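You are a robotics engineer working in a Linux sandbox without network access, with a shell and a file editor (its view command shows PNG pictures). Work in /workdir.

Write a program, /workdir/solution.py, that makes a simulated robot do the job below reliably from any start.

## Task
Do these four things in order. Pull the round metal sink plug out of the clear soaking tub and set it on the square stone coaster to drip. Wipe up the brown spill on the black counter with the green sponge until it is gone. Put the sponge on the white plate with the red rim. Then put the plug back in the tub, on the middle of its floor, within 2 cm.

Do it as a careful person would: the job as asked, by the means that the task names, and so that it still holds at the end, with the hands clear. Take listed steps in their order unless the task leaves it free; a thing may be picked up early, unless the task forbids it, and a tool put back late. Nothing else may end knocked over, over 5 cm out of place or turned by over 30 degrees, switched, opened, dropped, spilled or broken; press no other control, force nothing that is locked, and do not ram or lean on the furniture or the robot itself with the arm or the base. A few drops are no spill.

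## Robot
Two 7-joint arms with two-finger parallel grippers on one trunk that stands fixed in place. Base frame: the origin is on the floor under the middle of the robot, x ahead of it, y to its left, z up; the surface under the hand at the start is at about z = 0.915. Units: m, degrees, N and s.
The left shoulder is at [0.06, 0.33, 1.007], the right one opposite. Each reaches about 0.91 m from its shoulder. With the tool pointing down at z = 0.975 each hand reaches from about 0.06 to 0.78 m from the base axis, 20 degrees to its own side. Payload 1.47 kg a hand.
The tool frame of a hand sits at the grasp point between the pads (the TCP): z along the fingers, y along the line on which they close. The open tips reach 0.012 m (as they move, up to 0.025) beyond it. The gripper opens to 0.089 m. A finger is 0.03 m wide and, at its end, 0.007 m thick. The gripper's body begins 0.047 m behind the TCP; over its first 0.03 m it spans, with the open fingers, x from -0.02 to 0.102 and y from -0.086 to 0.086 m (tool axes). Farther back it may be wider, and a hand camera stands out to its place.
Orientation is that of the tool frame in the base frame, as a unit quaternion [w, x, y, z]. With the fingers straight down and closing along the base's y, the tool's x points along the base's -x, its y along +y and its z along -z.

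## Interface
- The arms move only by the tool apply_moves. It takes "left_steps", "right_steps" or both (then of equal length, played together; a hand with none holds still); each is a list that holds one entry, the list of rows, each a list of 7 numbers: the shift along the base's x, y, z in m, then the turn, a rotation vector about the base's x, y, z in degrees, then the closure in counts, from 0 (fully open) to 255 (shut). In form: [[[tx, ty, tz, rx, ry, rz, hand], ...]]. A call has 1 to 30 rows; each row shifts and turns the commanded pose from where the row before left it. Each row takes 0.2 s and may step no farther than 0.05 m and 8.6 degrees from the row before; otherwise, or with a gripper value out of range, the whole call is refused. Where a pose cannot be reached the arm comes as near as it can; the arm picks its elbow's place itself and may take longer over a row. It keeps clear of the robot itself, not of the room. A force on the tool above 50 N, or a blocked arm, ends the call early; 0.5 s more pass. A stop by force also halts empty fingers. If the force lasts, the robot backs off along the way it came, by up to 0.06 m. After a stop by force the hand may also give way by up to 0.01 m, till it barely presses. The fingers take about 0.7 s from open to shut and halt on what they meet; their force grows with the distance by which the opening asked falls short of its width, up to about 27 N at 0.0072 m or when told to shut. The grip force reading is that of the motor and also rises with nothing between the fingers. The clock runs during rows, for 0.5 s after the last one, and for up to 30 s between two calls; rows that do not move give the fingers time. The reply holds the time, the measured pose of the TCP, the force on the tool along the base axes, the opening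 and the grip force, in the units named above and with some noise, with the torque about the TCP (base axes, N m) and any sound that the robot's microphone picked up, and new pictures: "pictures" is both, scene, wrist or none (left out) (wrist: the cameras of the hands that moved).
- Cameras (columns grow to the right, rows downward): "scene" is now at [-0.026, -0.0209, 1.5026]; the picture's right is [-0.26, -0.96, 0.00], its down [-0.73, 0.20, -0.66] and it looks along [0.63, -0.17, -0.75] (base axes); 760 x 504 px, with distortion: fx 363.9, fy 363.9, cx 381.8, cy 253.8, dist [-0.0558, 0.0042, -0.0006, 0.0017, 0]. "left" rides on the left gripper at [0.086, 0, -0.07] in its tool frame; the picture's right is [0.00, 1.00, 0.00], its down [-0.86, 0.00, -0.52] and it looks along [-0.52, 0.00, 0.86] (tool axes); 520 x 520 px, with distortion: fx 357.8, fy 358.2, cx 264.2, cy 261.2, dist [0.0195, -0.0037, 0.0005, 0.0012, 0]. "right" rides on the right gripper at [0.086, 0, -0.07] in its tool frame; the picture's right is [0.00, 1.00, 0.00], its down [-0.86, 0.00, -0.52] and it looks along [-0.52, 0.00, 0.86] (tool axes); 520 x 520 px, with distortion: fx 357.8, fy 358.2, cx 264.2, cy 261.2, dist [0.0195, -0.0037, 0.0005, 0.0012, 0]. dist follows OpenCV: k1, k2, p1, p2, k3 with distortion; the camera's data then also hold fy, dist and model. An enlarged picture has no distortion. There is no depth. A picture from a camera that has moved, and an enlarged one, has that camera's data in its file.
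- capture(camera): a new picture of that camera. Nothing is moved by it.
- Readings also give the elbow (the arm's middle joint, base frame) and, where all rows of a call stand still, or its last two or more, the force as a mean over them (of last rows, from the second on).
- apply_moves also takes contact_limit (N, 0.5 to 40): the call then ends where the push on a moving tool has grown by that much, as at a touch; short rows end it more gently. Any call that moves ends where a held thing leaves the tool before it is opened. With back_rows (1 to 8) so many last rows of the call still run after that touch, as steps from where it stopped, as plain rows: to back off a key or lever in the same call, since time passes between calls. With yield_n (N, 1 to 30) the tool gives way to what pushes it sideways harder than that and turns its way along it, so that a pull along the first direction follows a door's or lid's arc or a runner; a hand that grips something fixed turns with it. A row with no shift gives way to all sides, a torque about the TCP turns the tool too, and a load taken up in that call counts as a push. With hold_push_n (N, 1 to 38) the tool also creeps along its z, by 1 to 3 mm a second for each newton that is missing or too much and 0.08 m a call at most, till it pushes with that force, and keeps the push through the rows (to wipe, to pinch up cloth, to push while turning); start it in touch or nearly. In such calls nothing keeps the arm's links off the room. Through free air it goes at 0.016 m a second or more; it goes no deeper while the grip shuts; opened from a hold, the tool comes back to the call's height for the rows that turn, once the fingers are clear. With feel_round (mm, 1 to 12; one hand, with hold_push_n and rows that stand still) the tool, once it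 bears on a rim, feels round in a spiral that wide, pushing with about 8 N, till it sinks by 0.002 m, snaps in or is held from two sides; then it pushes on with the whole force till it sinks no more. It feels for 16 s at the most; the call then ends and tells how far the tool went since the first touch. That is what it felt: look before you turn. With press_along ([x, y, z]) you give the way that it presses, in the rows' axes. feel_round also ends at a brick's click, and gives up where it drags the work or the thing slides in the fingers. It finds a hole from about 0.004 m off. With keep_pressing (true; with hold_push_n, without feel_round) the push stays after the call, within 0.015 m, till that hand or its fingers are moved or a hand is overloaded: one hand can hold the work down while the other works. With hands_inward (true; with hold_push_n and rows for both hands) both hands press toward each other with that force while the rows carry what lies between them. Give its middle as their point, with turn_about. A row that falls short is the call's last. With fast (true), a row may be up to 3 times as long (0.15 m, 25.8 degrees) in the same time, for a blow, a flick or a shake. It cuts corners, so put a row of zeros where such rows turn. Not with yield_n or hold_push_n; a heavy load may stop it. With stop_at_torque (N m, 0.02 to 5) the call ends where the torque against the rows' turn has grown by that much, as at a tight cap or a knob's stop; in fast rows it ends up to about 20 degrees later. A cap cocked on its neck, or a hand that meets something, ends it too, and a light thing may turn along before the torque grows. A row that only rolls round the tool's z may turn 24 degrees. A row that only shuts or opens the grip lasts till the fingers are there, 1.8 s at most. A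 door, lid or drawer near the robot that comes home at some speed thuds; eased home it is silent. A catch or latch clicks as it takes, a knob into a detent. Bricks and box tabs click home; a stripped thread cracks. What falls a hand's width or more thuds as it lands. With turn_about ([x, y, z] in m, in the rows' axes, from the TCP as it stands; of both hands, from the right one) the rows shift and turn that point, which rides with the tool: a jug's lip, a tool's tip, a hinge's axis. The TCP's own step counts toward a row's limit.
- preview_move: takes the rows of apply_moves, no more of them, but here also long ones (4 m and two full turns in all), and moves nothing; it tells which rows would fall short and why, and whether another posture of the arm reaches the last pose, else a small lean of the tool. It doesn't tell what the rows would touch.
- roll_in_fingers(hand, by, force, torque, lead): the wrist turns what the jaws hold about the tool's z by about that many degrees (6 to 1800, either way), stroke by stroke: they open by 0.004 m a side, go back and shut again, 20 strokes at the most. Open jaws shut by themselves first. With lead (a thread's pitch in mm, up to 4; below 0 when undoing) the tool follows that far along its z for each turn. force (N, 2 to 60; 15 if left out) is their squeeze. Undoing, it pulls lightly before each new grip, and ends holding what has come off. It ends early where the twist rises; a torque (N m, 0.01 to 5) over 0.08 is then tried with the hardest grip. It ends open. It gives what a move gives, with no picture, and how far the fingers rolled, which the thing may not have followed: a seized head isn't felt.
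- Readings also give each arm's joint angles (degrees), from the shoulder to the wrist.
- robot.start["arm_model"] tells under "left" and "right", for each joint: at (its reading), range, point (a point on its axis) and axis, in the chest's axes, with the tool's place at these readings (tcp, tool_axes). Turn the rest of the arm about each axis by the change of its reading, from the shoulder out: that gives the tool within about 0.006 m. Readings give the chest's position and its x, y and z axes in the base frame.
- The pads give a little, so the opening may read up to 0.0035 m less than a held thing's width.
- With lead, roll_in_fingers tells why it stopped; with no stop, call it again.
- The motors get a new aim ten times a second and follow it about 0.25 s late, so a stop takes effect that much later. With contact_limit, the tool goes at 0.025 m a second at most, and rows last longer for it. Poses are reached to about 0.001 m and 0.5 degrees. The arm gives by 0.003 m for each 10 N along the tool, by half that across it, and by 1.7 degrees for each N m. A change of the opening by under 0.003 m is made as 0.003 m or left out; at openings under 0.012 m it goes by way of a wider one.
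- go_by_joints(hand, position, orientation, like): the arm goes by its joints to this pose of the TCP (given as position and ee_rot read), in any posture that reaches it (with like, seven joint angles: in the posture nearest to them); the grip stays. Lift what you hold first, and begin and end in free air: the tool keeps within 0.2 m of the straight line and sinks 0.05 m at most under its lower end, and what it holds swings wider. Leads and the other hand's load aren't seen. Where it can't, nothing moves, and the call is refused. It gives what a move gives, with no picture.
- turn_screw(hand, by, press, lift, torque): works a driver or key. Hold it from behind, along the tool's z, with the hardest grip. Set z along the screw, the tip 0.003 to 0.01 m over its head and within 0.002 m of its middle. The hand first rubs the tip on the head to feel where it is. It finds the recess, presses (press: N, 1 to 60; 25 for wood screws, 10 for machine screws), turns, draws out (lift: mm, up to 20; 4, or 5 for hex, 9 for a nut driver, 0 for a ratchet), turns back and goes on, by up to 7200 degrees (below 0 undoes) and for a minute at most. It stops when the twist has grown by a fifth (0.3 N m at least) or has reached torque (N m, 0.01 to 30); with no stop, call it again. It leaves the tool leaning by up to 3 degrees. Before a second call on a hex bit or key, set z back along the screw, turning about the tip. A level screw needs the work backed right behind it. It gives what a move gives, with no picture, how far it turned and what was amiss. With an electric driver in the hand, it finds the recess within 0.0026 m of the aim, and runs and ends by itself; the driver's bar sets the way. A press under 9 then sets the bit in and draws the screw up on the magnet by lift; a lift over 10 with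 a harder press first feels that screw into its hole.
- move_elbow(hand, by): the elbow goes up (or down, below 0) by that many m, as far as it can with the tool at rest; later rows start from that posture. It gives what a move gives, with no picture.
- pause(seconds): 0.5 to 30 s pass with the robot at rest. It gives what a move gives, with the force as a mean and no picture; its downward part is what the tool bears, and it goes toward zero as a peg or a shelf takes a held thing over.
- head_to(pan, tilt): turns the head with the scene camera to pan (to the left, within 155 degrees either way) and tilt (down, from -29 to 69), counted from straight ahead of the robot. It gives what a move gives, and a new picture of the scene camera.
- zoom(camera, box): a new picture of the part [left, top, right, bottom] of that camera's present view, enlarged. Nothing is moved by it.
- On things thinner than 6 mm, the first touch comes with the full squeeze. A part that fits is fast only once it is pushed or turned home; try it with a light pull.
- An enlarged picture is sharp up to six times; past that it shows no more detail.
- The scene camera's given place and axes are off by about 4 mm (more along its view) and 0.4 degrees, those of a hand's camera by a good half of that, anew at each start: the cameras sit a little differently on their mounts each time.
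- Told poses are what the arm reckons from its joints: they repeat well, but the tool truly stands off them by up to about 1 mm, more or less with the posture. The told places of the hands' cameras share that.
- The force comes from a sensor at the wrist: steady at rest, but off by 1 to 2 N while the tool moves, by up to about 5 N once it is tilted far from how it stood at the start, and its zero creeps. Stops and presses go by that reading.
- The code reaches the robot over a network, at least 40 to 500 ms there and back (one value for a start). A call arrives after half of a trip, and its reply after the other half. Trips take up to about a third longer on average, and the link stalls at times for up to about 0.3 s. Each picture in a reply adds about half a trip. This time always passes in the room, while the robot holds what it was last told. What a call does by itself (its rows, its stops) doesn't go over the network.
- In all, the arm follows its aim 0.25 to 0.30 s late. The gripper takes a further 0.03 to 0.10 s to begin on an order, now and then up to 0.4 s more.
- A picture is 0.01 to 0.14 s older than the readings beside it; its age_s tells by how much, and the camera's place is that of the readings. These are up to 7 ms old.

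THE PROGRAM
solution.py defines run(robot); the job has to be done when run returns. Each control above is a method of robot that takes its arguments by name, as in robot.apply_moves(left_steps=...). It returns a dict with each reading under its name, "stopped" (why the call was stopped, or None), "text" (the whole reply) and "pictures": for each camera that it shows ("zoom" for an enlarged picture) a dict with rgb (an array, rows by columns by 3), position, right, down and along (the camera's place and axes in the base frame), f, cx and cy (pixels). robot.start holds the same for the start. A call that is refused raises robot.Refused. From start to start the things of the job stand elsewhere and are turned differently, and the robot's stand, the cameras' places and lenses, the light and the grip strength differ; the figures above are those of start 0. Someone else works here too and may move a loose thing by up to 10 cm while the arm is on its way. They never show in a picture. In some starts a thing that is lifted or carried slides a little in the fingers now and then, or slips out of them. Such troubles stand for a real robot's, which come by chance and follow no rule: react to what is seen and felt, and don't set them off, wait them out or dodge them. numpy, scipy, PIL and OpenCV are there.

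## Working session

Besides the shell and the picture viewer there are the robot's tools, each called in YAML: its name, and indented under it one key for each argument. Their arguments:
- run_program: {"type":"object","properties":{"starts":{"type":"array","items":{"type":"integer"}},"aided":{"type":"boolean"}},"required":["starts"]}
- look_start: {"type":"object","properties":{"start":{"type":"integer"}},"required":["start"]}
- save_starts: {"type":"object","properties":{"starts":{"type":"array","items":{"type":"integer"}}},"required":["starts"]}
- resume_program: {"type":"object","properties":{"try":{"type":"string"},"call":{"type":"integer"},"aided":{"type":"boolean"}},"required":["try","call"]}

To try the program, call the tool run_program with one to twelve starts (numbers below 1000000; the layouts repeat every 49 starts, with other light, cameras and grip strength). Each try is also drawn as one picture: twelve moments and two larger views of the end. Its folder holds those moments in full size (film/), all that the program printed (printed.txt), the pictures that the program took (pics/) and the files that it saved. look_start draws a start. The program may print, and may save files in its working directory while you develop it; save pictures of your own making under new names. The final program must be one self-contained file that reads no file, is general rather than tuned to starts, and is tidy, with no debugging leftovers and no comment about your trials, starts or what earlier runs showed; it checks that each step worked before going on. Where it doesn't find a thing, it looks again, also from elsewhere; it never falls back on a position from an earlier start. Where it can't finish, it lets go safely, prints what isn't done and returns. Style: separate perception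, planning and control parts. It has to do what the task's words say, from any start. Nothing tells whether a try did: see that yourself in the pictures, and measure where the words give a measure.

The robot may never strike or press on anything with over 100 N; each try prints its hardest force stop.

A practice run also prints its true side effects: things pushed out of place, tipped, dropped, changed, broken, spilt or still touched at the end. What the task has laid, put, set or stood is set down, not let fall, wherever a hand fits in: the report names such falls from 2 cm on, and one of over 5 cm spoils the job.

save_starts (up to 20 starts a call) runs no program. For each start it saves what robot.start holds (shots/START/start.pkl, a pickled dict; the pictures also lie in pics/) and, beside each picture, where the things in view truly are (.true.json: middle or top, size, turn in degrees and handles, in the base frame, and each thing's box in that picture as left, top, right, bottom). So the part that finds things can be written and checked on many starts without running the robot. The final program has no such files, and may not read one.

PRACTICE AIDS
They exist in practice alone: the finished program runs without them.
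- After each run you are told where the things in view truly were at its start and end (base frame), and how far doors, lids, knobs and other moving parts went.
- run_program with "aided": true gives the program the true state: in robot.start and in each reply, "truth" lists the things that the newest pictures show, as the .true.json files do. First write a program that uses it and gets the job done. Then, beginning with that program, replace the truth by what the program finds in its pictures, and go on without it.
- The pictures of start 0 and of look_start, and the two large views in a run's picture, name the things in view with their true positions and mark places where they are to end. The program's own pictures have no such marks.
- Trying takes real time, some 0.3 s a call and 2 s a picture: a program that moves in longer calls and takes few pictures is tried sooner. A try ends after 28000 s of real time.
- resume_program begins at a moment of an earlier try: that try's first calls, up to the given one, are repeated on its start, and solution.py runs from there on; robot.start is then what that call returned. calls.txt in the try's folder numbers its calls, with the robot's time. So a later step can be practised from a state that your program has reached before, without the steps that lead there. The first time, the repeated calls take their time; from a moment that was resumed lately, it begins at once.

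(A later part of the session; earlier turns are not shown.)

run_program:
  starts: [1,2,3,4,5,6,7,8,9,10,12,13]
  aided: true

```text
start 1: the program ran to its end; ended at 88 s after 46 calls; force stops 0; side effects: none; picture: runs/049_start1/film.png
truly, at the start (base frame, m): plug middle [0.633, 0.02, 0.932], turned -90.0 degrees; travertine coaster middle [0.343, 0.053, 0.919], turned -67.0 degrees; green sponge middle [0.68, 0.23, 0.93]; side plate middle [0.421, -0.178, 0.925], turned 49.0 degrees; soak tub top [0.633, 0.02, 0.919], turned -90.0 degrees; soaking tub middle [0.633, 0.02, 0.945], turned -90.0 degrees; nut dish middle [0.673, -0.21, 0.938], turned -90.0 degrees; pecan in its shell middle [0.545, -0.385, 0.931], turned -90.0 degrees; pecan in its shell middle [0.545, -0.417, 0.931], turned -83.0 degrees
truly, at the end (base frame, m): plug middle [0.632, 0.018, 0.932], turned -91.0 degrees; travertine coaster middle [0.343, 0.053, 0.919], turned -67.0 degrees; green sponge middle [0.68, 0.23, 0.93]; side plate middle [0.421, -0.178, 0.925], turned 49.0 degrees; soak tub top [0.633, 0.02, 0.919], turned -90.0 degrees; soaking tub middle [0.633, 0.02, 0.945], turned -90.0 degrees; nut dish middle [0.673, -0.21, 0.938], turned -90.0 degrees; citrus press middle [0.877, -0.03, 1.035], turned -90.0 degrees; citrus press lever middle [0.949, -0.03, 1.257], turned to 0.0 degrees (shut 0.0, open 92.0); pecan cracker middle [0.892, -0.27, 0.954], turned -90.0 degrees; pecan in its shell middle [0.545, -0.385, 0.931], turned -90.0 degrees; pecan cracker lever middle [0.953, -0.27, 1.089], turned to 0.0 degrees (shut 0.0, open 92.0); orange half middle [0.635, -0.405, 0.939], turned -90.0 degrees
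truly, parts that move: citrus press lever turns from 0 (shut) to 92 (open) degrees: 0 at the start, 0 to 0 on the way, 0 at the end; pecan cracker lever turns from 0 (shut) to 92 (open) degrees: 0 at the start, 0 to 0 on the way, 0 at the end
sag 0.0 force 1.0 out
on coaster 26

start 2: the program ran to its end; ended at 99 s after 49 calls; force stops 0; side effects: none; picture: runs/049_start2/film.png
truly, at the start (base frame, m): plug middle [0.652, 0.02, 0.932], turned -90.0 degrees; travertine coaster middle [0.448, 0.091, 0.919], turned 69.0 degrees; green sponge middle [0.78, 0.23, 0.93]; side plate middle [0.477, -0.226, 0.925], turned 4.0 degrees; soaking tub middle [0.652, 0.02, 0.945], turned -90.0 degrees; nut dish middle [0.692, -0.21, 0.938], turned -90.0 degrees; pecan in its shell middle [0.645, -0.385, 0.931], turned -90.0 degrees
truly, at the end (base frame, m): plug middle [0.649, 0.018, 0.932], turned -92.0 degrees; travertine coaster middle [0.448, 0.091, 0.919], turned 69.0 degrees; green sponge middle [0.78, 0.23, 0.93]; side plate middle [0.477, -0.226, 0.925], turned 4.0 degrees; soak tub top [0.652, 0.02, 0.919], turned -90.0 degrees; soaking tub middle [0.652, 0.02, 0.945], turned -90.0 degrees; nut dish middle [0.692, -0.21, 0.938], turned -90.0 degrees; citrus press middle [0.978, -0.03, 1.035], turned -90.0 degrees; pecan in its shell middle [0.645, -0.385, 0.931], turned -90.0 degrees
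truly, parts that move: citrus press lever turns from 0 (shut) to 92 (open) degrees: 0 at the start, 0 to 0 on the way, 0 at the end
sag 0.0 force 1.0 in
on coaster 26
Trying again: the plug has touched the rim.

start 3: the program ran to its end; ended at 100 s after 47 calls; force stops 0; side effects: none; picture: runs/049_start3/film.png
truly, at the start (base frame, m): plug middle [0.652, 0.02, 0.932], turned -90.0 degrees; travertine coaster middle [0.273, 0.199, 0.919], turned 29.0 degrees; green sponge middle [0.73, 0.23, 0.93]; side plate middle [0.466, -0.224, 0.925], turned 88.0 degrees; soak tub top [0.652, 0.02, 0.919], turned -90.0 degrees; soaking tub middle [0.652, 0.02, 0.945], turned -90.0 degrees; nut dish middle [0.692, -0.21, 0.938], turned -90.0 degrees; pecan in its shell middle [0.595, -0.385, 0.931], turned -90.0 degrees; pecan in its shell middle [0.595, -0.417, 0.931], turned -83.0 degrees
truly, at the end (base frame, m): plug middle [0.65, 0.021, 0.932], turned -89.0 degrees; travertine coaster middle [0.273, 0.199, 0.919], turned 29.0 degrees; green sponge middle [0.73, 0.23, 0.93]; side plate middle [0.466, -0.224, 0.925], turned 88.0 degrees; soak tub top [0.652, 0.02, 0.919], turned -90.0 degrees; soaking tub middle [0.652, 0.02, 0.945], turned -90.0 degrees; nut dish middle [0.692, -0.21, 0.938], turned -90.0 degrees; citrus press middle [0.927, -0.03, 1.035], turned -90.0 degrees; citrus press lever middle [0.999, -0.03, 1.257], turned to 0.0 degrees (shut 0.0, open 92.0); pecan cracker middle [0.942, -0.27, 0.954], turned -90.0 degrees; orange half middle [0.685, -0.405, 0.939], turned -90.0 degrees
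truly, parts that move: citrus press lever turns from 0 (shut) to 92 (open) degrees: 0 at the start, 0 to 0 on the way, 0 at the end
sag 0.0 force 1.5 out
on coaster 27

start 4: the program ran to its end; ended at 120 s after 54 calls; force stops 0; side effects: none; picture: runs/049_start4/film.png
truly, at the start (base frame, m): plug middle [0.49, 0.02, 0.932], turned -90.0 degrees; travertine coaster middle [0.263, 0.035, 0.919], turned -175.0 degrees; green sponge middle [0.73, 0.23, 0.93]; side plate middle [0.336, -0.347, 0.925], turned -167.0 degrees; soak tub top [0.49, 0.02, 0.919], turned -90.0 degrees; soaking tub middle [0.49, 0.02, 0.945], turned -90.0 degrees; nut dish middle [0.53, -0.21, 0.938], turned -90.0 degrees; pecan in its shell middle [0.595, -0.385, 0.931], turned -90.0 degrees; pecan in its shell middle [0.595, -0.417, 0.931], turned -83.0 degrees
truly, at the end (base frame, m): plug middle [0.487, 0.019, 0.932], turned -68.0 degrees; travertine coaster middle [0.263, 0.035, 0.919], turned -175.0 degrees; green sponge middle [0.73, 0.23, 0.93]; side plate middle [0.336, -0.347, 0.925], turned -167.0 degrees; soak tub top [0.49, 0.02, 0.919], turned -90.0 degrees; soaking tub middle [0.49, 0.02, 0.945], turned -90.0 degrees; nut dish middle [0.53, -0.21, 0.938], turned -90.0 degrees; pecan in its shell middle [0.595, -0.385, 0.931], turned -90.0 degrees
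sag 0.0 force 1.5 in
on coaster 34

start 5: the program ran to its end; ended at 92 s after 48 calls; force stops 0; side effects: none; picture: runs/049_start5/film.png
truly, at the start (base frame, m): plug middle [0.55, -0.041, 0.932], turned -90.0 degrees; travertine coaster middle [0.341, 0.001, 0.919], turned 151.0 degrees; green sponge middle [0.73, 0.23, 0.93]; side plate middle [0.362, -0.358, 0.925], turned -146.0 degrees; soak tub top [0.55, -0.041, 0.919], turned -90.0 degrees; soaking tub middle [0.55, -0.041, 0.945], turned -90.0 degrees; nut dish middle [0.59, -0.271, 0.938], turned -90.0 degrees; pecan in its shell middle [0.595, -0.385, 0.931], turned -90.0 degrees; pecan in its shell middle [0.595, -0.417, 0.931], turned -83.0 degrees
truly, at the end (base frame, m): plug middle [0.547, -0.042, 0.932], turned -91.0 degrees; travertine coaster middle [0.341, 0.001, 0.919], turned 151.0 degrees; green sponge middle [0.73, 0.23, 0.93]; side plate middle [0.362, -0.358, 0.925], turned -146.0 degrees; soak tub top [0.546, -0.041, 0.919], turned -90.0 degrees; soaking tub middle [0.546, -0.041, 0.945], turned -90.0 degrees; nut dish middle [0.59, -0.271, 0.938], turned -90.0 degrees; pecan in its shell middle [0.595, -0.385, 0.931], turned -90.0 degrees; pecan in its shell middle [0.595, -0.417, 0.931], turned -83.0 degrees; orange half middle [0.685, -0.405, 0.939], turned -90.0 degrees; citrus press middle [0.928, -0.03, 1.035], turned -90.0 degrees; pecan in its shell middle [0.595, -0.449, 0.931], turned -96.0 degrees
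sag 0.007 force 1.0 out
Trying again: the plug has touched the rim.
on coaster 28

start 6: the program ran to its end; ended at 95 s after 49 calls; force stops 0; side effects: none; picture: runs/049_start6/film.png
truly, at the start (base frame, m): plug middle [0.558, -0.03, 0.932], turned -90.0 degrees; travertine coaster middle [0.384, -0.051, 0.919], turned 155.0 degrees; green sponge middle [0.68, 0.18, 0.93]; side plate middle [0.365, -0.311, 0.925], turned 170.0 degrees; soak tub top [0.558, -0.03, 0.919], turned -90.0 degrees; soaking tub middle [0.558, -0.03, 0.945], turned -90.0 degrees; nut dish middle [0.598, -0.26, 0.938], turned -90.0 degrees
truly, at the end (base frame, m): plug middle [0.556, -0.032, 0.932], turned -90.0 degrees; travertine coaster middle [0.384, -0.051, 0.919], turned 155.0 degrees; green sponge middle [0.68, 0.18, 0.93]; side plate middle [0.365, -0.311, 0.925], turned 170.0 degrees; soak tub top [0.558, -0.03, 0.919], turned -90.0 degrees; soaking tub middle [0.558, -0.03, 0.945], turned -90.0 degrees; nut dish middle [0.598, -0.26, 0.938], turned -90.0 degrees; citrus press middle [0.877, -0.08, 1.035], turned -90.0 degrees; pecan in its shell middle [0.545, -0.435, 0.931], turned -90.0 degrees; citrus press lever middle [0.949, -0.08, 1.257], turned to 0.0 degrees (shut 0.0, open 92.0); orange half middle [0.635, -0.455, 0.939], turned -90.0 degrees
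truly, parts that move: citrus press lever turns from 0 (shut) to 92 (open) degrees: 0 at the start, 0 to 0 on the way, 0 at the end
sag 0.007 force 1.0 in
on coaster 26
Trying again: the plug has touched the rim.

start 7: the program ran to its end; ended at 84 s after 48 calls; force stops 0; side effects: none; picture: runs/049_start7/film.png
truly, at the start (base frame, m): plug middle [0.418, 0.02, 0.932], turned -90.0 degrees; travertine coaster middle [0.244, 0.081, 0.919], turned -36.0 degrees; green sponge middle [0.68, 0.23, 0.93]; side plate middle [0.271, -0.183, 0.925], turned -80.0 degrees; soak tub top [0.418, 0.02, 0.919], turned -90.0 degrees; soaking tub middle [0.418, 0.02, 0.945], turned -90.0 degrees; nut dish middle [0.458, -0.21, 0.938], turned -90.0 degrees; pecan in its shell middle [0.545, -0.385, 0.931], turned -90.0 degrees; pecan in its shell middle [0.545, -0.417, 0.931], turned -83.0 degrees
truly, at the end (base frame, m): plug middle [0.411, 0.022, 0.932], turned -90.0 degrees; travertine coaster middle [0.245, 0.081, 0.919], turned -35.0 degrees; green sponge middle [0.68, 0.23, 0.93]; side plate middle [0.271, -0.183, 0.925], turned -80.0 degrees; soak tub top [0.409, 0.021, 0.919], turned -90.0 degrees; soaking tub middle [0.409, 0.021, 0.945], turned -90.0 degrees; nut dish middle [0.458, -0.21, 0.938], turned -90.0 degrees; pecan in its shell middle [0.545, -0.385, 0.931], turned -90.0 degrees
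sag 0.007 force 1.5 out
Trying again: the plug has touched the rim.
on coaster 28

start 8: the program ran to its end; ended at 135 s after 70 calls; force stops 0; side effects: none; picture: runs/049_start8/film.png
truly, at the start (base frame, m): plug middle [0.648, 0.07, 0.932], turned -90.0 degrees; travertine coaster middle [0.272, 0.144, 0.919], turned 155.0 degrees; green sponge middle [0.68, 0.28, 0.93]; side plate middle [0.333, -0.11, 0.925], turned -146.0 degrees; soak tub top [0.648, 0.07, 0.919], turned -90.0 degrees; pecan in its shell middle [0.545, -0.463, 0.931], turned -82.0 degrees; pecan in its shell middle [0.545, -0.495, 0.931], turned -94.0 degrees; pecan in its shell middle [0.545, -0.431, 0.931], turned -92.0 degrees; pecan in its shell middle [0.545, -0.527, 0.931], turned -94.0 degrees; pecan in its shell middle [0.545, -0.399, 0.931], turned -96.0 degrees; pecan in its shell middle [0.545, -0.559, 0.931], turned -82.0 degrees; pecan in its shell middle [0.545, -0.367, 0.931], turned -83.0 degrees; pecan in its shell middle [0.545, -0.335, 0.931], turned -90.0 degrees; wooden fruit tray middle [0.6, -0.45, 0.932], turned -90.0 degrees; orange half middle [0.635, -0.443, 0.939], turned -90.0 degrees; orange half middle [0.635, -0.531, 0.939], turned -90.0 degrees
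truly, at the end (base frame, m): plug middle [0.651, 0.069, 0.932], turned -123.0 degrees; travertine coaster middle [0.272, 0.144, 0.919], turned 155.0 degrees; green sponge middle [0.68, 0.28, 0.93]; side plate middle [0.333, -0.11, 0.925], turned -146.0 degrees; soak tub top [0.655, 0.069, 0.919], turned -89.0 degrees; soaking tub middle [0.655, 0.069, 0.945], turned -89.0 degrees; nut dish middle [0.688, -0.16, 0.938], turned -90.0 degrees; citrus press middle [0.878, 0.02, 1.035], turned -90.0 degrees; citrus press lever middle [0.949, 0.02, 1.257], turned to 0.0 degrees (shut 0.0, open 92.0); pecan cracker middle [0.892, -0.22, 0.954], turned -90.0 degrees; pecan cracker lever middle [0.953, -0.22, 1.089], turned to 0.0 degrees (shut 0.0, open 92.0); pecan in its shell middle [0.545, -0.335, 0.931], turned -90.0 degrees; orange half middle [0.635, -0.355, 0.939], turned -90.0 degrees
truly, parts that move: citrus press lever turns from 0 (shut) to 92 (open) degrees: 0 at the start, 0 to 0 on the way, 0 at the end; pecan cracker lever turns from 0 (shut) to 92 (open) degrees: 0 at the start, 0 to 0 on the way, 0 at the end
sag 0.007 force 1.5 in
on coaster 32
Trying again: the plug has slid in the fingers.
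Trying again: the plug has touched the rim.

start 9: the program ran to its end; ended at 109 s after 51 calls; force stops 0; side effects: none; picture: runs/049_start9/film.png
truly, at the start (base frame, m): plug middle [0.448, -0.03, 0.932], turned -90.0 degrees; travertine coaster middle [0.264, -0.187, 0.919], turned 30.0 degrees; green sponge middle [0.68, 0.18, 0.93]; side plate middle [0.294, -0.391, 0.925], turned -12.0 degrees; soak tub top [0.448, -0.03, 0.919], turned -90.0 degrees; soaking tub middle [0.448, -0.03, 0.945], turned -90.0 degrees; nut dish middle [0.488, -0.26, 0.938], turned -90.0 degrees
truly, at the end (base frame, m): plug middle [0.446, -0.031, 0.932], turned -90.0 degrees; travertine coaster middle [0.264, -0.187, 0.919], turned 30.0 degrees; green sponge middle [0.68, 0.18, 0.93]; side plate middle [0.294, -0.391, 0.925], turned -12.0 degrees; soak tub top [0.448, -0.03, 0.919], turned -90.0 degrees; soaking tub middle [0.448, -0.03, 0.945], turned -90.0 degrees; nut dish middle [0.488, -0.26, 0.938], turned -90.0 degrees; pecan in its shell middle [0.545, -0.435, 0.931], turned -90.0 degrees
sag 0.011 force 1.0 out
Trying again: the plug has touched the rim.
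on coaster 28
Trying again: the plug has touched the rim.

start 10: the program ran to its end; ended at 110 s after 49 calls; force stops 0; side effects: none; picture: runs/049_start10/film.png
truly, at the start (base frame, m): plug middle [0.633, 0.07, 0.932], turned -90.0 degrees; travertine coaster middle [0.331, 0.155, 0.919], turned 124.0 degrees; green sponge middle [0.68, 0.28, 0.93]; side plate middle [0.278, -0.132, 0.925], turned 120.0 degrees; soak tub top [0.633, 0.07, 0.919], turned -90.0 degrees; pecan in its shell middle [0.545, -0.527, 0.931], turned -94.0 degrees; pecan in its shell middle [0.545, -0.495, 0.931], turned -94.0 degrees; pecan in its shell middle [0.545, -0.559, 0.931], turned -82.0 degrees; pecan in its shell middle [0.545, -0.463, 0.931], turned -82.0 degrees; pecan in its shell middle [0.545, -0.431, 0.931], turned -92.0 degrees; pecan in its shell middle [0.545, -0.399, 0.931], turned -96.0 degrees; pecan in its shell middle [0.545, -0.367, 0.931], turned -83.0 degrees; wooden fruit tray middle [0.6, -0.45, 0.932], turned -90.0 degrees; orange half middle [0.635, -0.531, 0.939], turned -90.0 degrees; pecan in its shell middle [0.545, -0.335, 0.931], turned -90.0 degrees; orange half middle [0.635, -0.443, 0.939], turned -90.0 degrees
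truly, at the end (base frame, m): plug middle [0.636, 0.068, 0.932], turned -92.0 degrees; travertine coaster middle [0.331, 0.155, 0.919], turned 124.0 degrees; green sponge middle [0.68, 0.28, 0.93]; side plate middle [0.278, -0.132, 0.925], turned 120.0 degrees; soak tub top [0.64, 0.07, 0.919], turned -90.0 degrees; soaking tub middle [0.64, 0.07, 0.945], turned -90.0 degrees; nut dish middle [0.673, -0.16, 0.938], turned -90.0 degrees; citrus press middle [0.878, 0.02, 1.035], turned -90.0 degrees; citrus press lever middle [0.949, 0.02, 1.257], turned to 0.0 degrees (shut 0.0, open 92.0); pecan cracker middle [0.892, -0.22, 0.954], turned -90.0 degrees; pecan cracker lever middle [0.953, -0.22, 1.089], turned to 0.0 degrees (shut 0.0, open 92.0); pecan in its shell middle [0.545, -0.335, 0.931], turned -90.0 degrees; orange half middle [0.635, -0.355, 0.939], turned -90.0 degrees
truly, parts that move: citrus press lever turns from 0 (shut) to 92 (open) degrees: 0 at the start, 0 to 0 on the way, 0 at the end; pecan cracker lever turns from 0 (shut) to 92 (open) degrees: 0 at the start, 0 to 0 on the way, 0 at the end
sag 0.011 force 1.0 in
on coaster 26
Trying again: the plug has touched the rim.

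start 12: the program ran to its end; ended at 107 s after 50 calls; force stops 0; side effects: none; picture: runs/049_start12/film.png
truly, at the start (base frame, m): plug middle [0.509, 0.02, 0.932], turned -90.0 degrees; travertine coaster middle [0.324, 0.105, 0.919], turned -167.0 degrees; green sponge middle [0.73, 0.23, 0.93]; side plate middle [0.305, -0.222, 0.925], turned -16.0 degrees; soak tub top [0.509, 0.02, 0.919], turned -90.0 degrees; soaking tub middle [0.509, 0.02, 0.945], turned -90.0 degrees; nut dish middle [0.549, -0.21, 0.938], turned -90.0 degrees; pecan in its shell middle [0.595, -0.385, 0.931], turned -90.0 degrees; pecan in its shell middle [0.595, -0.417, 0.931], turned -83.0 degrees
truly, at the end (base frame, m): plug middle [0.502, 0.019, 0.932], turned -93.0 degrees; travertine coaster middle [0.324, 0.105, 0.919], turned -167.0 degrees; green sponge middle [0.73, 0.23, 0.93]; side plate middle [0.305, -0.222, 0.925], turned -16.0 degrees; soak tub top [0.505, 0.02, 0.919], turned -91.0 degrees; soaking tub middle [0.505, 0.02, 0.945], turned -91.0 degrees; nut dish middle [0.549, -0.21, 0.938], turned -90.0 degrees; pecan in its shell middle [0.595, -0.385, 0.931], turned -90.0 degrees
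sag 0.011 force 1.5 out
Trying again: the plug has touched the rim.
on coaster 30

start 13: the program ran to its end; ended at 122 s after 61 calls; force stops 0; side effects: none; picture: runs/049_start13/film.png
truly, at the start (base frame, m): plug middle [0.516, -0.03, 0.932], turned -90.0 degrees; travertine coaster middle [0.289, -0.048, 0.919], turned 133.0 degrees; green sponge middle [0.73, 0.18, 0.93]; side plate middle [0.323, -0.278, 0.925], turned 129.0 degrees; soak tub top [0.516, -0.03, 0.919], turned -90.0 degrees; soaking tub middle [0.516, -0.03, 0.945], turned -90.0 degrees; nut dish middle [0.556, -0.26, 0.938], turned -90.0 degrees; pecan in its shell middle [0.595, -0.435, 0.931], turned -90.0 degrees
truly, at the end (base frame, m): plug middle [0.522, -0.033, 0.932], turned -74.0 degrees; travertine coaster middle [0.289, -0.048, 0.919], turned 133.0 degrees; green sponge middle [0.73, 0.18, 0.93]; side plate middle [0.323, -0.278, 0.925], turned 129.0 degrees; soak tub top [0.523, -0.03, 0.919], turned -91.0 degrees; soaking tub middle [0.523, -0.03, 0.945], turned -91.0 degrees; nut dish middle [0.556, -0.26, 0.938], turned -90.0 degrees; pecan in its shell middle [0.595, -0.435, 0.931], turned -90.0 degrees
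sag 0.011 force 1.5 in
Trying again: the fingers met something above the plug.
on coaster 38
Trying again: the plug has touched the rim.
```

```bash
cd /workdir; cp dev/final_v3.py solution.py; for s in 1 2 3 4 5 6 7 8 9 10 12 13; do f=$(ls -d runs/049_start$s)/log.txt; echo "== $s $(grep '^sag' $f)"; grep -E "contact_limit': 1|TRUTH moved|Trying|Looking" $f | cut -c1-140; done
```

```text
== 1 sag 0.0 force 1.0 out
  #19 t43 l n24 {'contact_limit': 1.0} p[0.5176, 0.0258, 1.0136] F[0.1, -0.5, -0.6] w0.0205 ff27.7 q4 92 q7 1 el[0.17, 0.27, 1.28] 
  #40 t77 l n25 {'contact_limit': 1.0} p[0.6356, 0.0196, 1.0129] F[0.1, -0.3, -0.5] w0.0205 ff27.9 q4 50 q7 2 el[0.27, 0.23, 1.19] 
  #42 t80 l n1 {'contact_limit': 1.0} p[0.6326, 0.0187, 1.014] F[0.3, -0.1, -0.8] w0.0205 ff28.2 q4 52 q7 2 el[0.27, 0.23, 1.2] 
== 2 sag 0.0 force 1.0 in
  #19 t48 l n24 {'contact_limit': 1.0} p[0.5316, 0.0301, 1.013] F[0.5, -0.1, -0.6] w0.0204 ff28.2 q4 89 q7 6 el[0.18, 0.27, 1.27] 
  #40 t80 l n27 {'contact_limit': 1.0} p[0.5718, 0.0204, 1.012] F[0.2, 0.1, -0.3] w0.0204 ff27.6 q4 77 q7 6 el[0.22, 0.26, 1.25] touch
Trying again: the plug has touched the rim.
== 3 sag 0.0 force 1.5 out
  #20 t51 r n24 {'contact_limit': 1.5} p[0.5409, 0.0273, 1.0123] F[0.0, 0.0, -0.4] w0.0208 ff27.9 q4 79 q7 6 el[0.22, -0.27, 1.25] 
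  #41 t88 r n26 {'contact_limit': 1.5} p[0.6561, 0.0214, 1.0151] F[-0.4, -0.2, -0.2] w0.0208 ff28.0 q4 44 q7 8 el[0.29, -0.23, 1.17] 
  #43 t91 r n1 {'contact_limit': 1.5} p[0.6524, 0.0216, 1.0145] F[-0.2, -0.2, -0.1] w0.0208 ff27.9 q4 45 q7 8 el[0.29, -0.23, 1.17] 
== 4 sag 0.0 force 1.5 in
  #27 t68 l n24 {'contact_limit': 1.5} p[0.3756, 0.0256, 1.0122] F[0.2, 0.1, -0.6] w0.0205 ff28.0 q4 118 q7 -18 el[0.06, 0.31, 1.3] 
  #48 t106 l n24 {'contact_limit': 1.5} p[0.492, 0.0197, 1.0136] F[0.1, -0.2, -0.4] w0.0205 ff28.0 q4 96 q7 3 el[0.16, 0.28, 1.28] 
  #50 t110 l n2 {'contact_limit': 1.5} p[0.4869, 0.018, 1.0133] F[0.0, -0.3, -0.3] w0.0205 ff27.7 q4 96 q7 3 el[0.15, 0.28, 1.28] 
== 5 sag 0.007 force 1.0 out
  #19 t43 l n24 {'contact_limit': 1.0} p[0.5293, -0.0398, 1.0063] F[-0.2, -0.1, -0.4] w0.0208 ff22.2 q4 77 q7 10 el[0.23, 0.26, 1.24] touch
Trying again: the plug has touched the rim.
   TRUTH moved soak tub [0.55, -0.041, 0.919] -> [0.546, -0.041, 0.919] tilt None
   TRUTH moved soaking tub [0.55, -0.041, 0.945] -> [0.546, -0.041, 0.945] tilt 0
  #42 t80 l n24 {'contact_limit': 1.0} p[0.5489, -0.0422, 1.0137] F[-0.1, -0.1, -0.4] w0.0208 ff21.8 q4 71 q7 8 el[0.24, 0.25, 1.23] 
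  #44 t83 l n1 {'contact_limit': 1.0} p[0.5471, -0.0414, 1.013] F[0.0, 0.2, -0.5] w0.0208 ff22.3 q4 72 q7 8 el[0.23, 0.25, 1.24] 
== 6 sag 0.007 force 1.0 in
  #19 t47 l n24 {'contact_limit': 1.0} p[0.4413, -0.0363, 1.0132] F[-0.1, -0.1, -0.6] w0.0207 ff27.8 q4 97 q7 4 el[0.15, 0.28, 1.28] 
  #40 t77 l n23 {'contact_limit': 1.0} p[0.4679, -0.0317, 1.0065] F[-0.6, 0.5, -0.6] w0.0207 ff27.5 q4 94 q7 5 el[0.17, 0.27, 1.28] touch
Trying again: the plug has touched the rim.
== 7 sag 0.007 force 1.5 out
  #19 t40 l n24 {'contact_limit': 1.5} p[0.3945, 0.0324, 1.0057] F[0.0, -0.1, -0.3] w0.0208 ff24.6 q4 117 q7 -4 el[0.07, 0.3, 1.3] touch
Trying again: the plug has touched the rim.
   TRUTH moved soak tub [0.418, 0.02, 0.919] -> [0.409, 0.021, 0.919] tilt None
   TRUTH moved soaking tub [0.418, 0.02, 0.945] -> [0.409, 0.021, 0.945] tilt 0
  #42 t72 l n26 {'contact_limit': 1.5} p[0.4184, 0.0207, 1.0126] F[0.0, 0.0, -0.2] w0.0208 ff25.2 q4 111 q7 -1 el[0.09, 0.3, 1.3] 
  #44 t75 l n2 {'contact_limit': 1.5} p[0.4101, 0.0238, 1.0126] F[0.2, 0.1, -0.3] w0.0208 ff24.8 q4 112 q7 -1 el[0.09, 0.3, 1.3] 
== 8 sag 0.007 force 1.5 in
  #25 t60 l n28 {'contact_limit': 1.5} p[0.5285, 0.0746, 1.0118] F[-0.1, -0.5, -0.6] w0.0209 ff28.0 q4 96 q7 21 el[0.16, 0.29, 1.28] 
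Trying again: the plug has slid in the fingers.
  #61 t116 l n26 {'contact_limit': 1.5} p[0.5598, 0.0698, 1.0062] F[-0.4, -0.4, -0.9] w0.0205 ff27.8 q4 88 q7 3 el[0.19, 0.28, 1.27] touch
Trying again: the plug has touched the rim.
   TRUTH moved soaking tub [0.648, 0.07, 0.945] -> [0.655, 0.069, 0.945] tilt 0
   TRUTH moved soak tub [0.648, 0.07, 0.919] -> [0.655, 0.069, 0.919] tilt None
== 9 sag 0.011 force 1.0 out
  #19 t47 l n24 {'contact_limit': 1.0} p[0.441, -0.0295, 1.002] F[-0.3, -0.4, -0.8] w0.0204 ff28.1 q4 100 q7 8 el[0.17, 0.3, 1.28] touch
Trying again: the plug has touched the rim.
  #42 t88 l n26 {'contact_limit': 1.0} p[0.3374, -0.042, 1.0123] F[0.0, -0.5, -0.7] w0.0204 ff27.6 q4 112 q7 -5 el[0.06, 0.28, 1.3] touch
Trying again: the plug has touched the rim.
== 10 sag 0.011 force 1.0 in
  #19 t52 l n25 {'contact_limit': 1.0} p[0.5135, 0.0748, 1.0129] F[0.1, 0.2, -0.3] w0.0203 ff27.8 q4 100 q7 3 el[0.15, 0.29, 1.29] 
  #40 t90 l n23 {'contact_limit': 1.0} p[0.5428, 0.0708, 1.0012] F[-0.3, 0.0, -0.7] w0.0199 ff27.7 q4 93 q7 3 el[0.17, 0.28, 1.28] touch
Trying again: the plug has touched the rim.
   TRUTH moved soaking tub [0.633, 0.07, 0.945] -> [0.64, 0.07, 0.945] tilt 0
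   TRUTH moved soak tub [0.633, 0.07, 0.919] -> [0.64, 0.07, 0.919] tilt None
== 12 sag 0.011 force 1.5 out
  #21 t53 l n24 {'contact_limit': 1.5} p[0.4858, 0.0147, 1.0013] F[-0.3, -0.2, -0.7] w0.0207 ff27.9 q4 99 q7 5 el[0.16, 0.28, 1.28] touch
Trying again: the plug has touched the rim.
   TRUTH moved soak tub [0.509, 0.02, 0.919] -> [0.505, 0.02, 0.919] tilt None
   TRUTH moved soaking tub [0.509, 0.02, 0.945] -> [0.505, 0.02, 0.945] tilt 0
  #44 t93 l n26 {'contact_limit': 1.5} p[0.5083, 0.0183, 1.0137] F[-0.1, 0.1, -0.3] w0.0207 ff28.2 q4 92 q7 4 el[0.17, 0.28, 1.28] 
  #46 t97 l n2 {'contact_limit': 1.5} p[0.4998, 0.0194, 1.0131] F[-0.1, -0.1, -0.2] w0.0207 ff27.8 q4 94 q7 4 el[0.16, 0.28, 1.28] 
== 13 sag 0.011 force 1.5 in
Trying again: the fingers met something above the plug.
  #31 t73 l n24 {'contact_limit': 1.5} p[0.3997, -0.0197, 1.0122] F[0.1, 0.2, -0.3] w0.0203 ff28.1 q4 107 q7 -13 el[0.11, 0.29, 1.3] 
  #52 t104 l n24 {'contact_limit': 1.5} p[0.4278, -0.0262, 1.002] F[0.1, 0.0, -0.8] w0.0199 ff28.0 q4 102 q7 2 el[0.14, 0.28, 1.29] touch
Trying again: the plug has touched the rim.
   TRUTH moved soak tub [0.516, -0.03, 0.919] -> [0.523, -0.03, 0.919] tilt None
   TRUTH moved soaking tub [0.516, -0.03, 0.945] -> [0.523, -0.03, 0.945] tilt 0
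```

```bash
cd /workdir; ls; ls dev; wc -l src/*.py solution.py; cmp solution.py dev/final_v3.py && echo same; cat dev/build.sh
```

```text
dev
pics
runs
shots
solution.py
src
src_bak1
src_bak2
src_bak3
src_bak4
src_bak5
src_bak6
src_bak7
start0
along.pkl
build.sh
col.py
exp_depth.py
exp_drag.py
exp_drip.py
exp_fall.py
exp_skim.py
exp_wall.py
final_v1.py
final_v2.py
final_v3.py
inject.py
kin.py
lib.py
lint.py
m1.png
m2.png
m3.png
meas.py
meas2.py
mont.py
ov_things.pkl
probe.py
prog.py
prog_old.py
rep.py
rv.py
seatdata.py
showv.py
sub.py
summ.py
t_after.py
t_along.py
t_along2.py
t_cast.py
t_false.py
t_film.py
t_film2.py
t_final.py
t_gm.py
t_knob.py
t_mess.py
t_pale.py
t_quick.py
t_sag.py
t_scene.py
t_scores.py
t_sp.py
t_sp2.py
t_sp3.py
t_sp4.py
t_sponge.py
t_survey.py
t_terr.py
t_terr2.py
t_terr3.py
t_true.py
t_tub.py
t_tubw.py
t_tubw2.py
t_wb.py
t_wb2.py
t_wb3.py
t_wet.py
vis.py
wb.pkl
wrap.py
    51 src/p0_head.py
   475 src/p1_perc.py
   314 src/p2_plan.py
   706 src/p3_ctrl.py
  1512 solution.py
  3058 total
same
#!/bin/bash
cd /workdir; cat src/p[0-9]_*.py > dev/prog.py
if [ "$1" = dev ]; then cat dev/prog.py dev/wrap.py > solution.py; fi
if [ "$1" = inject ]; then cat dev/prog.py dev/wrap.py dev/inject.py > solution.py; echo "_SALT = $2; _P = dict($3)" >> solution.py; fi
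if [ "$1" = final ]; then cp dev/prog.py solution.py; fi
```

```bash
cd /workdir; cat src/p0_head.py src/p2_plan.py
```

```text
"""Plug onto the coaster, wipe up the spill, sponge onto the plate, plug back into the tub.

Perception: pictures are flattened onto horizontal planes and matched with shape models.
Planning:   hand poses within reach, low carrying routes, wiping strokes that spare the neighbours.
Control:    guarded moves, and the four steps, each checked and repeated where it did not work.
"""
from collections import namedtuple
from dataclasses import dataclass, field, replace
from itertools import chain, groupby

import cv2
import numpy as np
from scipy import ndimage, sparse
from scipy.sparse.csgraph import dijkstra
from scipy.spatial.transform import Rotation

COUNTER_Z = 0.915
WORK_LOW, WORK_HIGH = (0.10, -0.62), (0.98, 0.52)
COUNTER_BLACK = np.array([44.0, 38.5, 32.5])    # red, green and blue, without a colour cast
CLIPPED = 245   # a brighter colour channel may be cut off
TRACE = 0.01    # less than this share of a puddle's brown does not show

# Sizes of the things (m); heights count from the thing's own foot.
PLUG_RADIUS, PLUG_HEIGHT, KNOB_RADIUS, KNOB_HEIGHT = 0.034, 0.027, 0.0105, 0.021
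TUB_SIZE, TUB_HEIGHT, TUB_FLOOR, TUB_WALL = (0.140, 0.110), 0.060, 0.004, 0.003
COASTER_SIZE, COASTER_HEIGHT = (0.096, 0.096), 0.009
SPONGE_SIZE, SPONGE_RADIUS, SPONGE_HEIGHT = (0.096, 0.060), 0.057, 0.030
PLATE_RADIUS, PLATE_HEIGHT, PLATE_FLOOR = 0.095, 0.020, 0.006


def unit(degrees):
    return np.array([np.cos(np.radians(degrees)), np.sin(np.radians(degrees))])


def turned(points, degrees):
    c, s = unit(degrees)
    return np.asarray(points, float) @ np.array([[c, s], [-s, c]])


def bearing(vector):
    return np.degrees(np.arctan2(vector[1], vector[0]))


def distance(a, b):
    return float(np.linalg.norm(np.asarray(a)[:2] - np.asarray(b)[:2]))


def ramp(value, zero, one):
    return np.clip((value - zero) / (one - zero), 0.0, 1.0)


# ======================================================================================
# Planning
# ======================================================================================

SIDE = {"left": 1, "right": -1}
SHOULDER = {hand: np.array([0.06, 0.33 * side, 1.007]) for hand, side in SIDE.items()}
WRIST_BACK, WRIST_ASIDE = 0.247, 0.076     # place of the wrist's middle from the TCP
SPAN_LEAST, SPAN_MOST = 0.29, 0.638        # easy range from shoulder to wrist
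PLUMB_LEAST, PLUMB_MOST = 0.30, 0.655      # the same over the counter, for plumb fingers
LEAN_MOST = 55.0
STRADDLE_LEAN_MOST = 14.0                  # leaning much farther, one finger passes over the sponge
FULL_OPENING, PLUG_OPENING, NARROW_OPENING = 0.0888, 0.040, 0.030
FINGER_HALF_WIDTH = 0.015
CLUTTER_HEIGHT = 0.07
CARRY_GAP = 0.024                          # under a load; enough for it to sag in the fingers
RIM_Z = COUNTER_Z + TUB_HEIGHT
SKIM_GAP = 0.005                           # this low over the rim, a slipping plug has least room to tumble
HIGH_Z = COUNTER_Z + 0.052                 # a load is lifted above this only on a sound grip
FADE_LENGTH = 0.055                        # rubbing this far leaves a third of a film


@dataclass
class Pose:
    """`facing` is the bearing of the hand's camera side; `lean` (degrees, x and y) tips the fingers from plumb."""
    position: np.ndarray
    facing: float
    lean: np.ndarray = field(default_factory=lambda: np.zeros(2))

    @property
    def axes(self):
        tip = Rotation.from_rotvec([self.lean[1], -self.lean[0], 0], degrees=True)
        return (tip * Rotation.from_euler("xz", [180, self.facing], degrees=True)).as_matrix()

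    def to_base(self, points):
        return np.asarray(points) @ self.axes.T + self.position

    def to_tool(self, points):
        return (np.asarray(points) - self.position) @ self.axes

    def backed(self, by):
        return replace(self, position=self.position - by * self.axes[:, 2])

    def raised(self, by):
        return replace(self, position=self.position + [0, 0, by])

    def toward(self, other, share):
        return Pose(self.position + share * (other.position - self.position),
                    self.facing + share * (other.facing - self.facing),
                    self.lean + share * (other.lean - self.lean))


def outward(hand, xy):
    return bearing(np.asarray(xy)[:2] - SHOULDER[hand][:2])


def nearest_turn(angle, to, period=360.0):
    return to + (angle - to + period / 2) % period - period / 2


def span(hand, pose):
    """Distance from the shoulder to the wrist."""
    along = pose.axes[:, 2]
    arm = pose.position - WRIST_BACK * along - SHOULDER[hand]
    axial = arm @ along
    return np.hypot(axial, np.linalg.norm(arm - axial * along) - WRIST_ASIDE)


def leaned_to_reach(hand, pose):
    """The pose, with the fingers leaning away from the shoulder as far as the reach calls for."""
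    step = 0.5 * unit(outward(hand, pose.position))
    while span(hand, pose) > SPAN_MOST and np.linalg.norm(pose.lean) < LEAN_MOST:
        pose = replace(pose, lean=pose.lean + step)
    return pose


def lean_needed(hand, xy, z):
    return float(np.linalg.norm(leaned_to_reach(hand, Pose(np.array([*xy, z]), 0.0)).lean))


def strain(hand, places, z):
    """How awkward it is for a hand to work at all of these places."""
    lean = max(lean_needed(hand, xy, z) for xy in places)
    spans = [span(hand, Pose(np.array([*xy, z]), 0.0, lean * unit(outward(hand, xy)))) for xy in places]
    return lean + 400 * (max(0.0, SPAN_LEAST - min(spans)) + max(0.0, max(spans) - SPAN_MOST))


def tip_reach(opening):
    """How far the fingertips stand beyond the TCP."""
    return np.interp(opening, [0.0, 0.02, 0.033, 0.047, 0.061, 0.075, 0.089],
                     [0.0245, 0.025, 0.0246, 0.0232, 0.0204, 0.017, 0.012])


def finger_points(opening):
    """Convex outlines of the two fingers, in tool axes."""
    inner, tip = opening / 2 - 0.002, tip_reach(opening) + 0.002
    profile = [(inner, tip), (inner + 0.013, tip), (inner, -0.05), (inner + 0.05, -0.05), (inner + 0.025, -0.005)]
    return [np.array([(x, side * y, z) for x in (-0.018, 0.018) for y, z in profile]) for side in (-1, 1)]


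def prism(xy, low, high):
    return np.array([(*point, z) for point in xy for z in (low, high)])


def rim_room(pose, tub):
    """How far the fingers, opened for the plug, keep off the tub's rim."""
    outer = PLUG_OPENING / 2 + 0.02
    corners = pose.to_base([(x * FINGER_HALF_WIDTH, y * outer, 0) for x in (-1, 1) for y in (-1, 1)])
    along = pose.axes[:, 2]
    gaps = tub.gap((corners + np.outer(tub.foot + TUB_HEIGHT - corners[:, 2], along / along[2]))[:, :2])
    return -gaps.max() - TUB_WALL if tub.gap(pose.position[:2]) < 0 else gaps.min()


def plug_grasp(hand, plug, lean, tub):
    """Fingers on both sides of the knob, their tips just clear of the disc, turned as far as the tub calls for."""
    ahead = outward(hand, plug.xy)
    cos, sin = unit(lean)
    grasps = []
    for turn in sorted(range(-90, 91, 10), key=abs):
        pose = Pose(np.array([*plug.xy, plug.foot + KNOB_HEIGHT]), ahead + turn, lean * unit(ahead))
        low_side = np.abs(unit(turn)) @ (FINGER_HALF_WIDTH, NARROW_OPENING / 2 + 0.007)
        grasps.append(pose.backed(tip_reach(0.02) - (KNOB_HEIGHT - 0.0075 - low_side * sin) / cos))
    return max(grasps, key=lambda grasp: min(rim_room(grasp, tub), 0.003))


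def sponge_grasp(hand, sponge):
    """Fingers across the middle of the sponge, the camera rather to the arm's own side; leaning only to reach."""
    facing = nearest_turn(sponge.yaw, outward(hand, sponge.xy) + 30 * SIDE[hand], 180.0)
    pose = leaned_to_reach(hand, Pose(np.array([*sponge.xy, sponge.foot + 0.032]), facing))
    tips = [(x, y * (opening / 2 + 0.007), tip_reach(opening)) for opening in (0.045, 0.06, 0.075)
            for x in (-FINGER_HALF_WIDTH, FINGER_HALF_WIDTH) for y in (-1, 1)]
    pose = pose.raised(max(0.0, sponge.foot + 0.002 - pose.to_base(tips)[:, 2].min()))
    back = (pose.position[2] - sponge.foot - SPONGE_HEIGHT / 2) * np.radians(pose.lean)
    return replace(pose, position=pose.position - [*back, 0])


def too_far_to_grasp(hand, sponge):
    return sponge.foot == COUNTER_Z and lean_needed(hand, sponge.xy, COUNTER_Z + 0.034) > STRADDLE_LEAN_MOST


def sponge_press(hand, xy):
    """Narrow fingers that rest with the near edge of their tips on the middle of a sponge at xy."""
    top = np.array([*xy, COUNTER_Z + SPONGE_HEIGHT])
    pose = Pose(top, outward(hand, xy))
    for _ in range(4):
        edge = pose.to_base([-FINGER_HALF_WIDTH, 0, tip_reach(NARROW_OPENING)])
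        pose = leaned_to_reach(hand, replace(pose, position=pose.position + top - edge))
    return pose


def sponge_approach(hand, sponge):
    return sponge_press(hand, sponge.xy) if too_far_to_grasp(hand, sponge) else sponge_grasp(hand, sponge)


@dataclass
class Load:
    """A thing in a hand, in tool axes."""
    name: str
    hand: str
    foot: np.ndarray      # middle of its underside
    hull: np.ndarray
    lean: np.ndarray      # the hand's lean, seen from its facing, that keeps the thing level
    radius: float
    rim_gap: float        # under it, where it passes over the tub
    seat: View = None     # what the hand's camera saw just after the grasp

    @classmethod
    def taken(cls, hand, thing, pose):
        if thing.name == "plug":
            outline, height, radius = [PLUG_RADIUS * unit(a) for a in range(0, 360, 30)], 0.006, PLUG_RADIUS
        else:
            corners = np.array([(1, 1), (1, -1), (-1, -1), (-1, 1)]) * SPONGE_SIZE / 2
            outline, height, radius = turned(corners, thing.yaw), SPONGE_HEIGHT, SPONGE_RADIUS
        hull = prism(thing.xy + outline, thing.foot, thing.foot + height)
        return cls(thing.name, hand, pose.to_tool([*thing.xy, thing.foot]), pose.to_tool(hull),
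                   turned(pose.lean, -pose.facing), radius, SKIM_GAP if thing.name == "plug" else CARRY_GAP)

    def place(self, pose):
        """Where the thing is with the hand at this pose, and the z of its lowest point."""
        return pose.to_base(self.foot)[:2], pose.to_base(self.hull)[:, 2].min()

    def pose_at(self, xy, z, facing):
        """The hand's pose that brings the thing over xy, with its lowest point at z."""
        pose = Pose(np.array([*xy, z]), facing, turned(self.lean, facing))
        for _ in range(3):
            at, lowest = self.place(pose)
            pose = replace(pose, position=pose.position + [*(xy - at), z - lowest])
            pose = leaned_to_reach(self.hand, pose)
        return pose


def support_z(things, xy):
    """Height of what a thing at xy stands on."""
    floors = {"tub": TUB_FLOOR, "coaster": COASTER_HEIGHT, "plate": PLATE_FLOOR}
    under = [floors[t.name] for t in things if t.name in floors and t.gap(xy) < 0]
    return COUNTER_Z + max(under, default=0.0)


def resampled(path, step):
    path = np.asarray(path, float)
    along = np.concatenate([[0], np.cumsum(np.linalg.norm(np.diff(path, axis=0), axis=1))])
    marks = np.linspace(0, along[-1], max(2, int(np.ceil(along[-1] / step)) + 1))
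    return np.stack([np.interp(marks, along, column) for column in path.T], axis=-1)


def height_map(terrain, things, radius):
    """For each place of a load of this radius, the top of whatever would be under it."""
    top = np.where(terrain.chart.gap_to(terrain.clutter) < radius, COUNTER_Z + CLUTTER_HEIGHT, COUNTER_Z)
    for thing in things:
        near = thing.gap(terrain.chart.xy) < radius + thing.doubt
        top[near] = np.maximum(top[near], thing.foot + MODELS[thing.name].height)
    return top


def plan_route(terrain, things, radius, start, goal, rim_gap=CARRY_GAP):
    """Points (x, y, z of the load's underside) of a low way that avoids tall things and the counter's edge."""
    chart = terrain.chart
    top = height_map(terrain, things, radius + 0.015)
    roomy = ndimage.uniform_filter(top, 7) - COUNTER_Z
    cost = 1 + 60 * (top - COUNTER_Z + roomy) + 8 * ramp(terrain.inside, 0.10, 0.0)
    number = np.arange(cost.size).reshape(chart.shape)
    links = []
    for di, dj in [(0, 1), (1, -1), (1, 0), (1, 1), (1, 2), (1, -2), (2, 1), (2, -1)]:
        here = number[:-2, 2:-2].ravel()
        there = here + di * chart.shape[1] + dj
        links.append((np.hypot(di, dj) * (cost.flat[here] + cost.flat[there]), here, there))
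    weights, heres, theres = map(np.concatenate, zip(*links))
    graph = sparse.csr_matrix((weights, (heres, theres)), shape=(cost.size, cost.size))
    before = dijkstra(graph, False, number[chart.index(goal)], True)[1]
    path, node = [start], before[number[chart.index(start)]]
    while node >= 0:
        path.append(chart.xy.reshape(-1, 2)[node])
        node = before[node]
    path = resampled(path + [goal], 0.005)
    path[1:-1] = ndimage.uniform_filter1d(path, 5, axis=0, mode="nearest")[1:-1]
    z = top[chart.index(path)]
    z += np.where(np.isclose(z, RIM_Z), rim_gap, CARRY_GAP)
    return np.column_stack([path, ndimage.maximum_filter1d(z, 11, mode="nearest")])


def plan_legs(load, here, route, facing):
    """The hand's poses along a route, in legs of one kind each: "lift", "climb", "skim" or "pass"."""
    route = np.vstack([route[:-1:4], route[-1:]])
    steps, last = [], load.place(here)[1]
    for number, ((*xy, z), turn) in enumerate(zip(route, np.linspace(here.facing, facing, len(route)))):
        if last < HIGH_Z < z:
            kind = "climb"
        elif number == 0:
            kind = "lift"
        else:
            kind = "skim" if np.allclose([last, z], RIM_Z + SKIM_GAP) else "pass"
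        if kind != "lift" or z > last + 0.002:
            steps.append((kind, load.pose_at(np.array(xy), z, turn)))
        last = z
    return [(kind, [pose for _, pose in leg]) for kind, leg in groupby(steps, key=lambda step: step[0])]


def free_spot(terrain, things, spill, near, hands):
    """The nearest bare place for the sponge where these hands can take it with plumb fingers."""
    chart = terrain.chart
    fit = (height_map(terrain, things, 0.07) <= COUNTER_Z) & (height_map(terrain, things, 0.085) < COUNTER_Z + 0.025)
    fit &= (terrain.inside > 0.08) & (chart.gap_to(chart.marked(spill)) > 0.06)
    for hand in hands:
        out = np.linalg.norm(chart.xy - SHOULDER[hand][:2], axis=-1)
        fit &= (out > PLUMB_LEAST) & (out < PLUMB_MOST)
    places = chart.xy[fit]
    return places[np.linalg.norm(places - near, axis=1).argmin()] if len(places) else None


Wipe = namedtuple("Wipe", "facing path left")


def plan_wipe(chart, dirt, low_blocks, tall_blocks, facings):
    """The zigzag, over all facings, that leaves the least of `dirt`; it skirts what is blocked."""
    local = Chart.around((0, 0), 0.08, chart.cell).xy
    points = chart.xy[dirt >= min(TRACE / 2, dirt.max())]
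    best, least = None, np.inf
    for facing in facings:
        sole = box(SPONGE_SIZE)(turned(local, -facing))
        knuckles = box((0.04, 0.11))(turned(local, -facing))
        barred = (correlate(low_blocks | tall_blocks, sole < 0.001) + correlate(tall_blocks, knuckles < 0)) > 0.5
        if barred.all():
            continue
        nearest = ndimage.distance_transform_edt(barred, return_distances=False, return_indices=True)
        path = zigzag(points, facing)
        if chart.gap_to(barred)[chart.index(path[0])] > chart.gap_to(barred)[chart.index(path[-1])]:
            path = path[::-1]
        for _ in range(5):
            path = resampled(path, 0.004)
            cells = chart.index(path)
            path = np.where(barred[cells][:, None], chart.xy[nearest[0][cells], nearest[1][cells]], path)
        travel = np.zeros(chart.shape)
        np.add.at(travel, chart.index(path[1:]), np.linalg.norm(np.diff(path, axis=0), axis=1))
        left = dirt * np.exp(-correlate(travel, sole < -0.003) / FADE_LENGTH)
        badness = left.sum() + 0.002 * dirt.sum() * abs(facing - facings[0]) / 90
        if badness < least:
            best, least = Wipe(facing, path, left), badness
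    return best


def zigzag(points, facing):
    """Overlapping lanes along the sponge's length that cover the points."""
    along, across = turned(points, -facing).T
    low, high = across.min() + 0.008, across.max() - 0.008
    middle = (low + high) / 2
    half = max((high - low) / 2, 0.008)
    path = []
    for k, lane in enumerate(np.linspace(middle - half, middle + half, int(np.ceil(2 * half / 0.022)) + 1)):
        under = along[np.abs(across - lane) < SPONGE_SIZE[1] / 2]
        if len(under):
            ends = [(under.min() - 0.012, lane), (under.max() + 0.012, lane)]
            path += ends[::-1] if k % 2 else ends
    return turned(path, facing)
```

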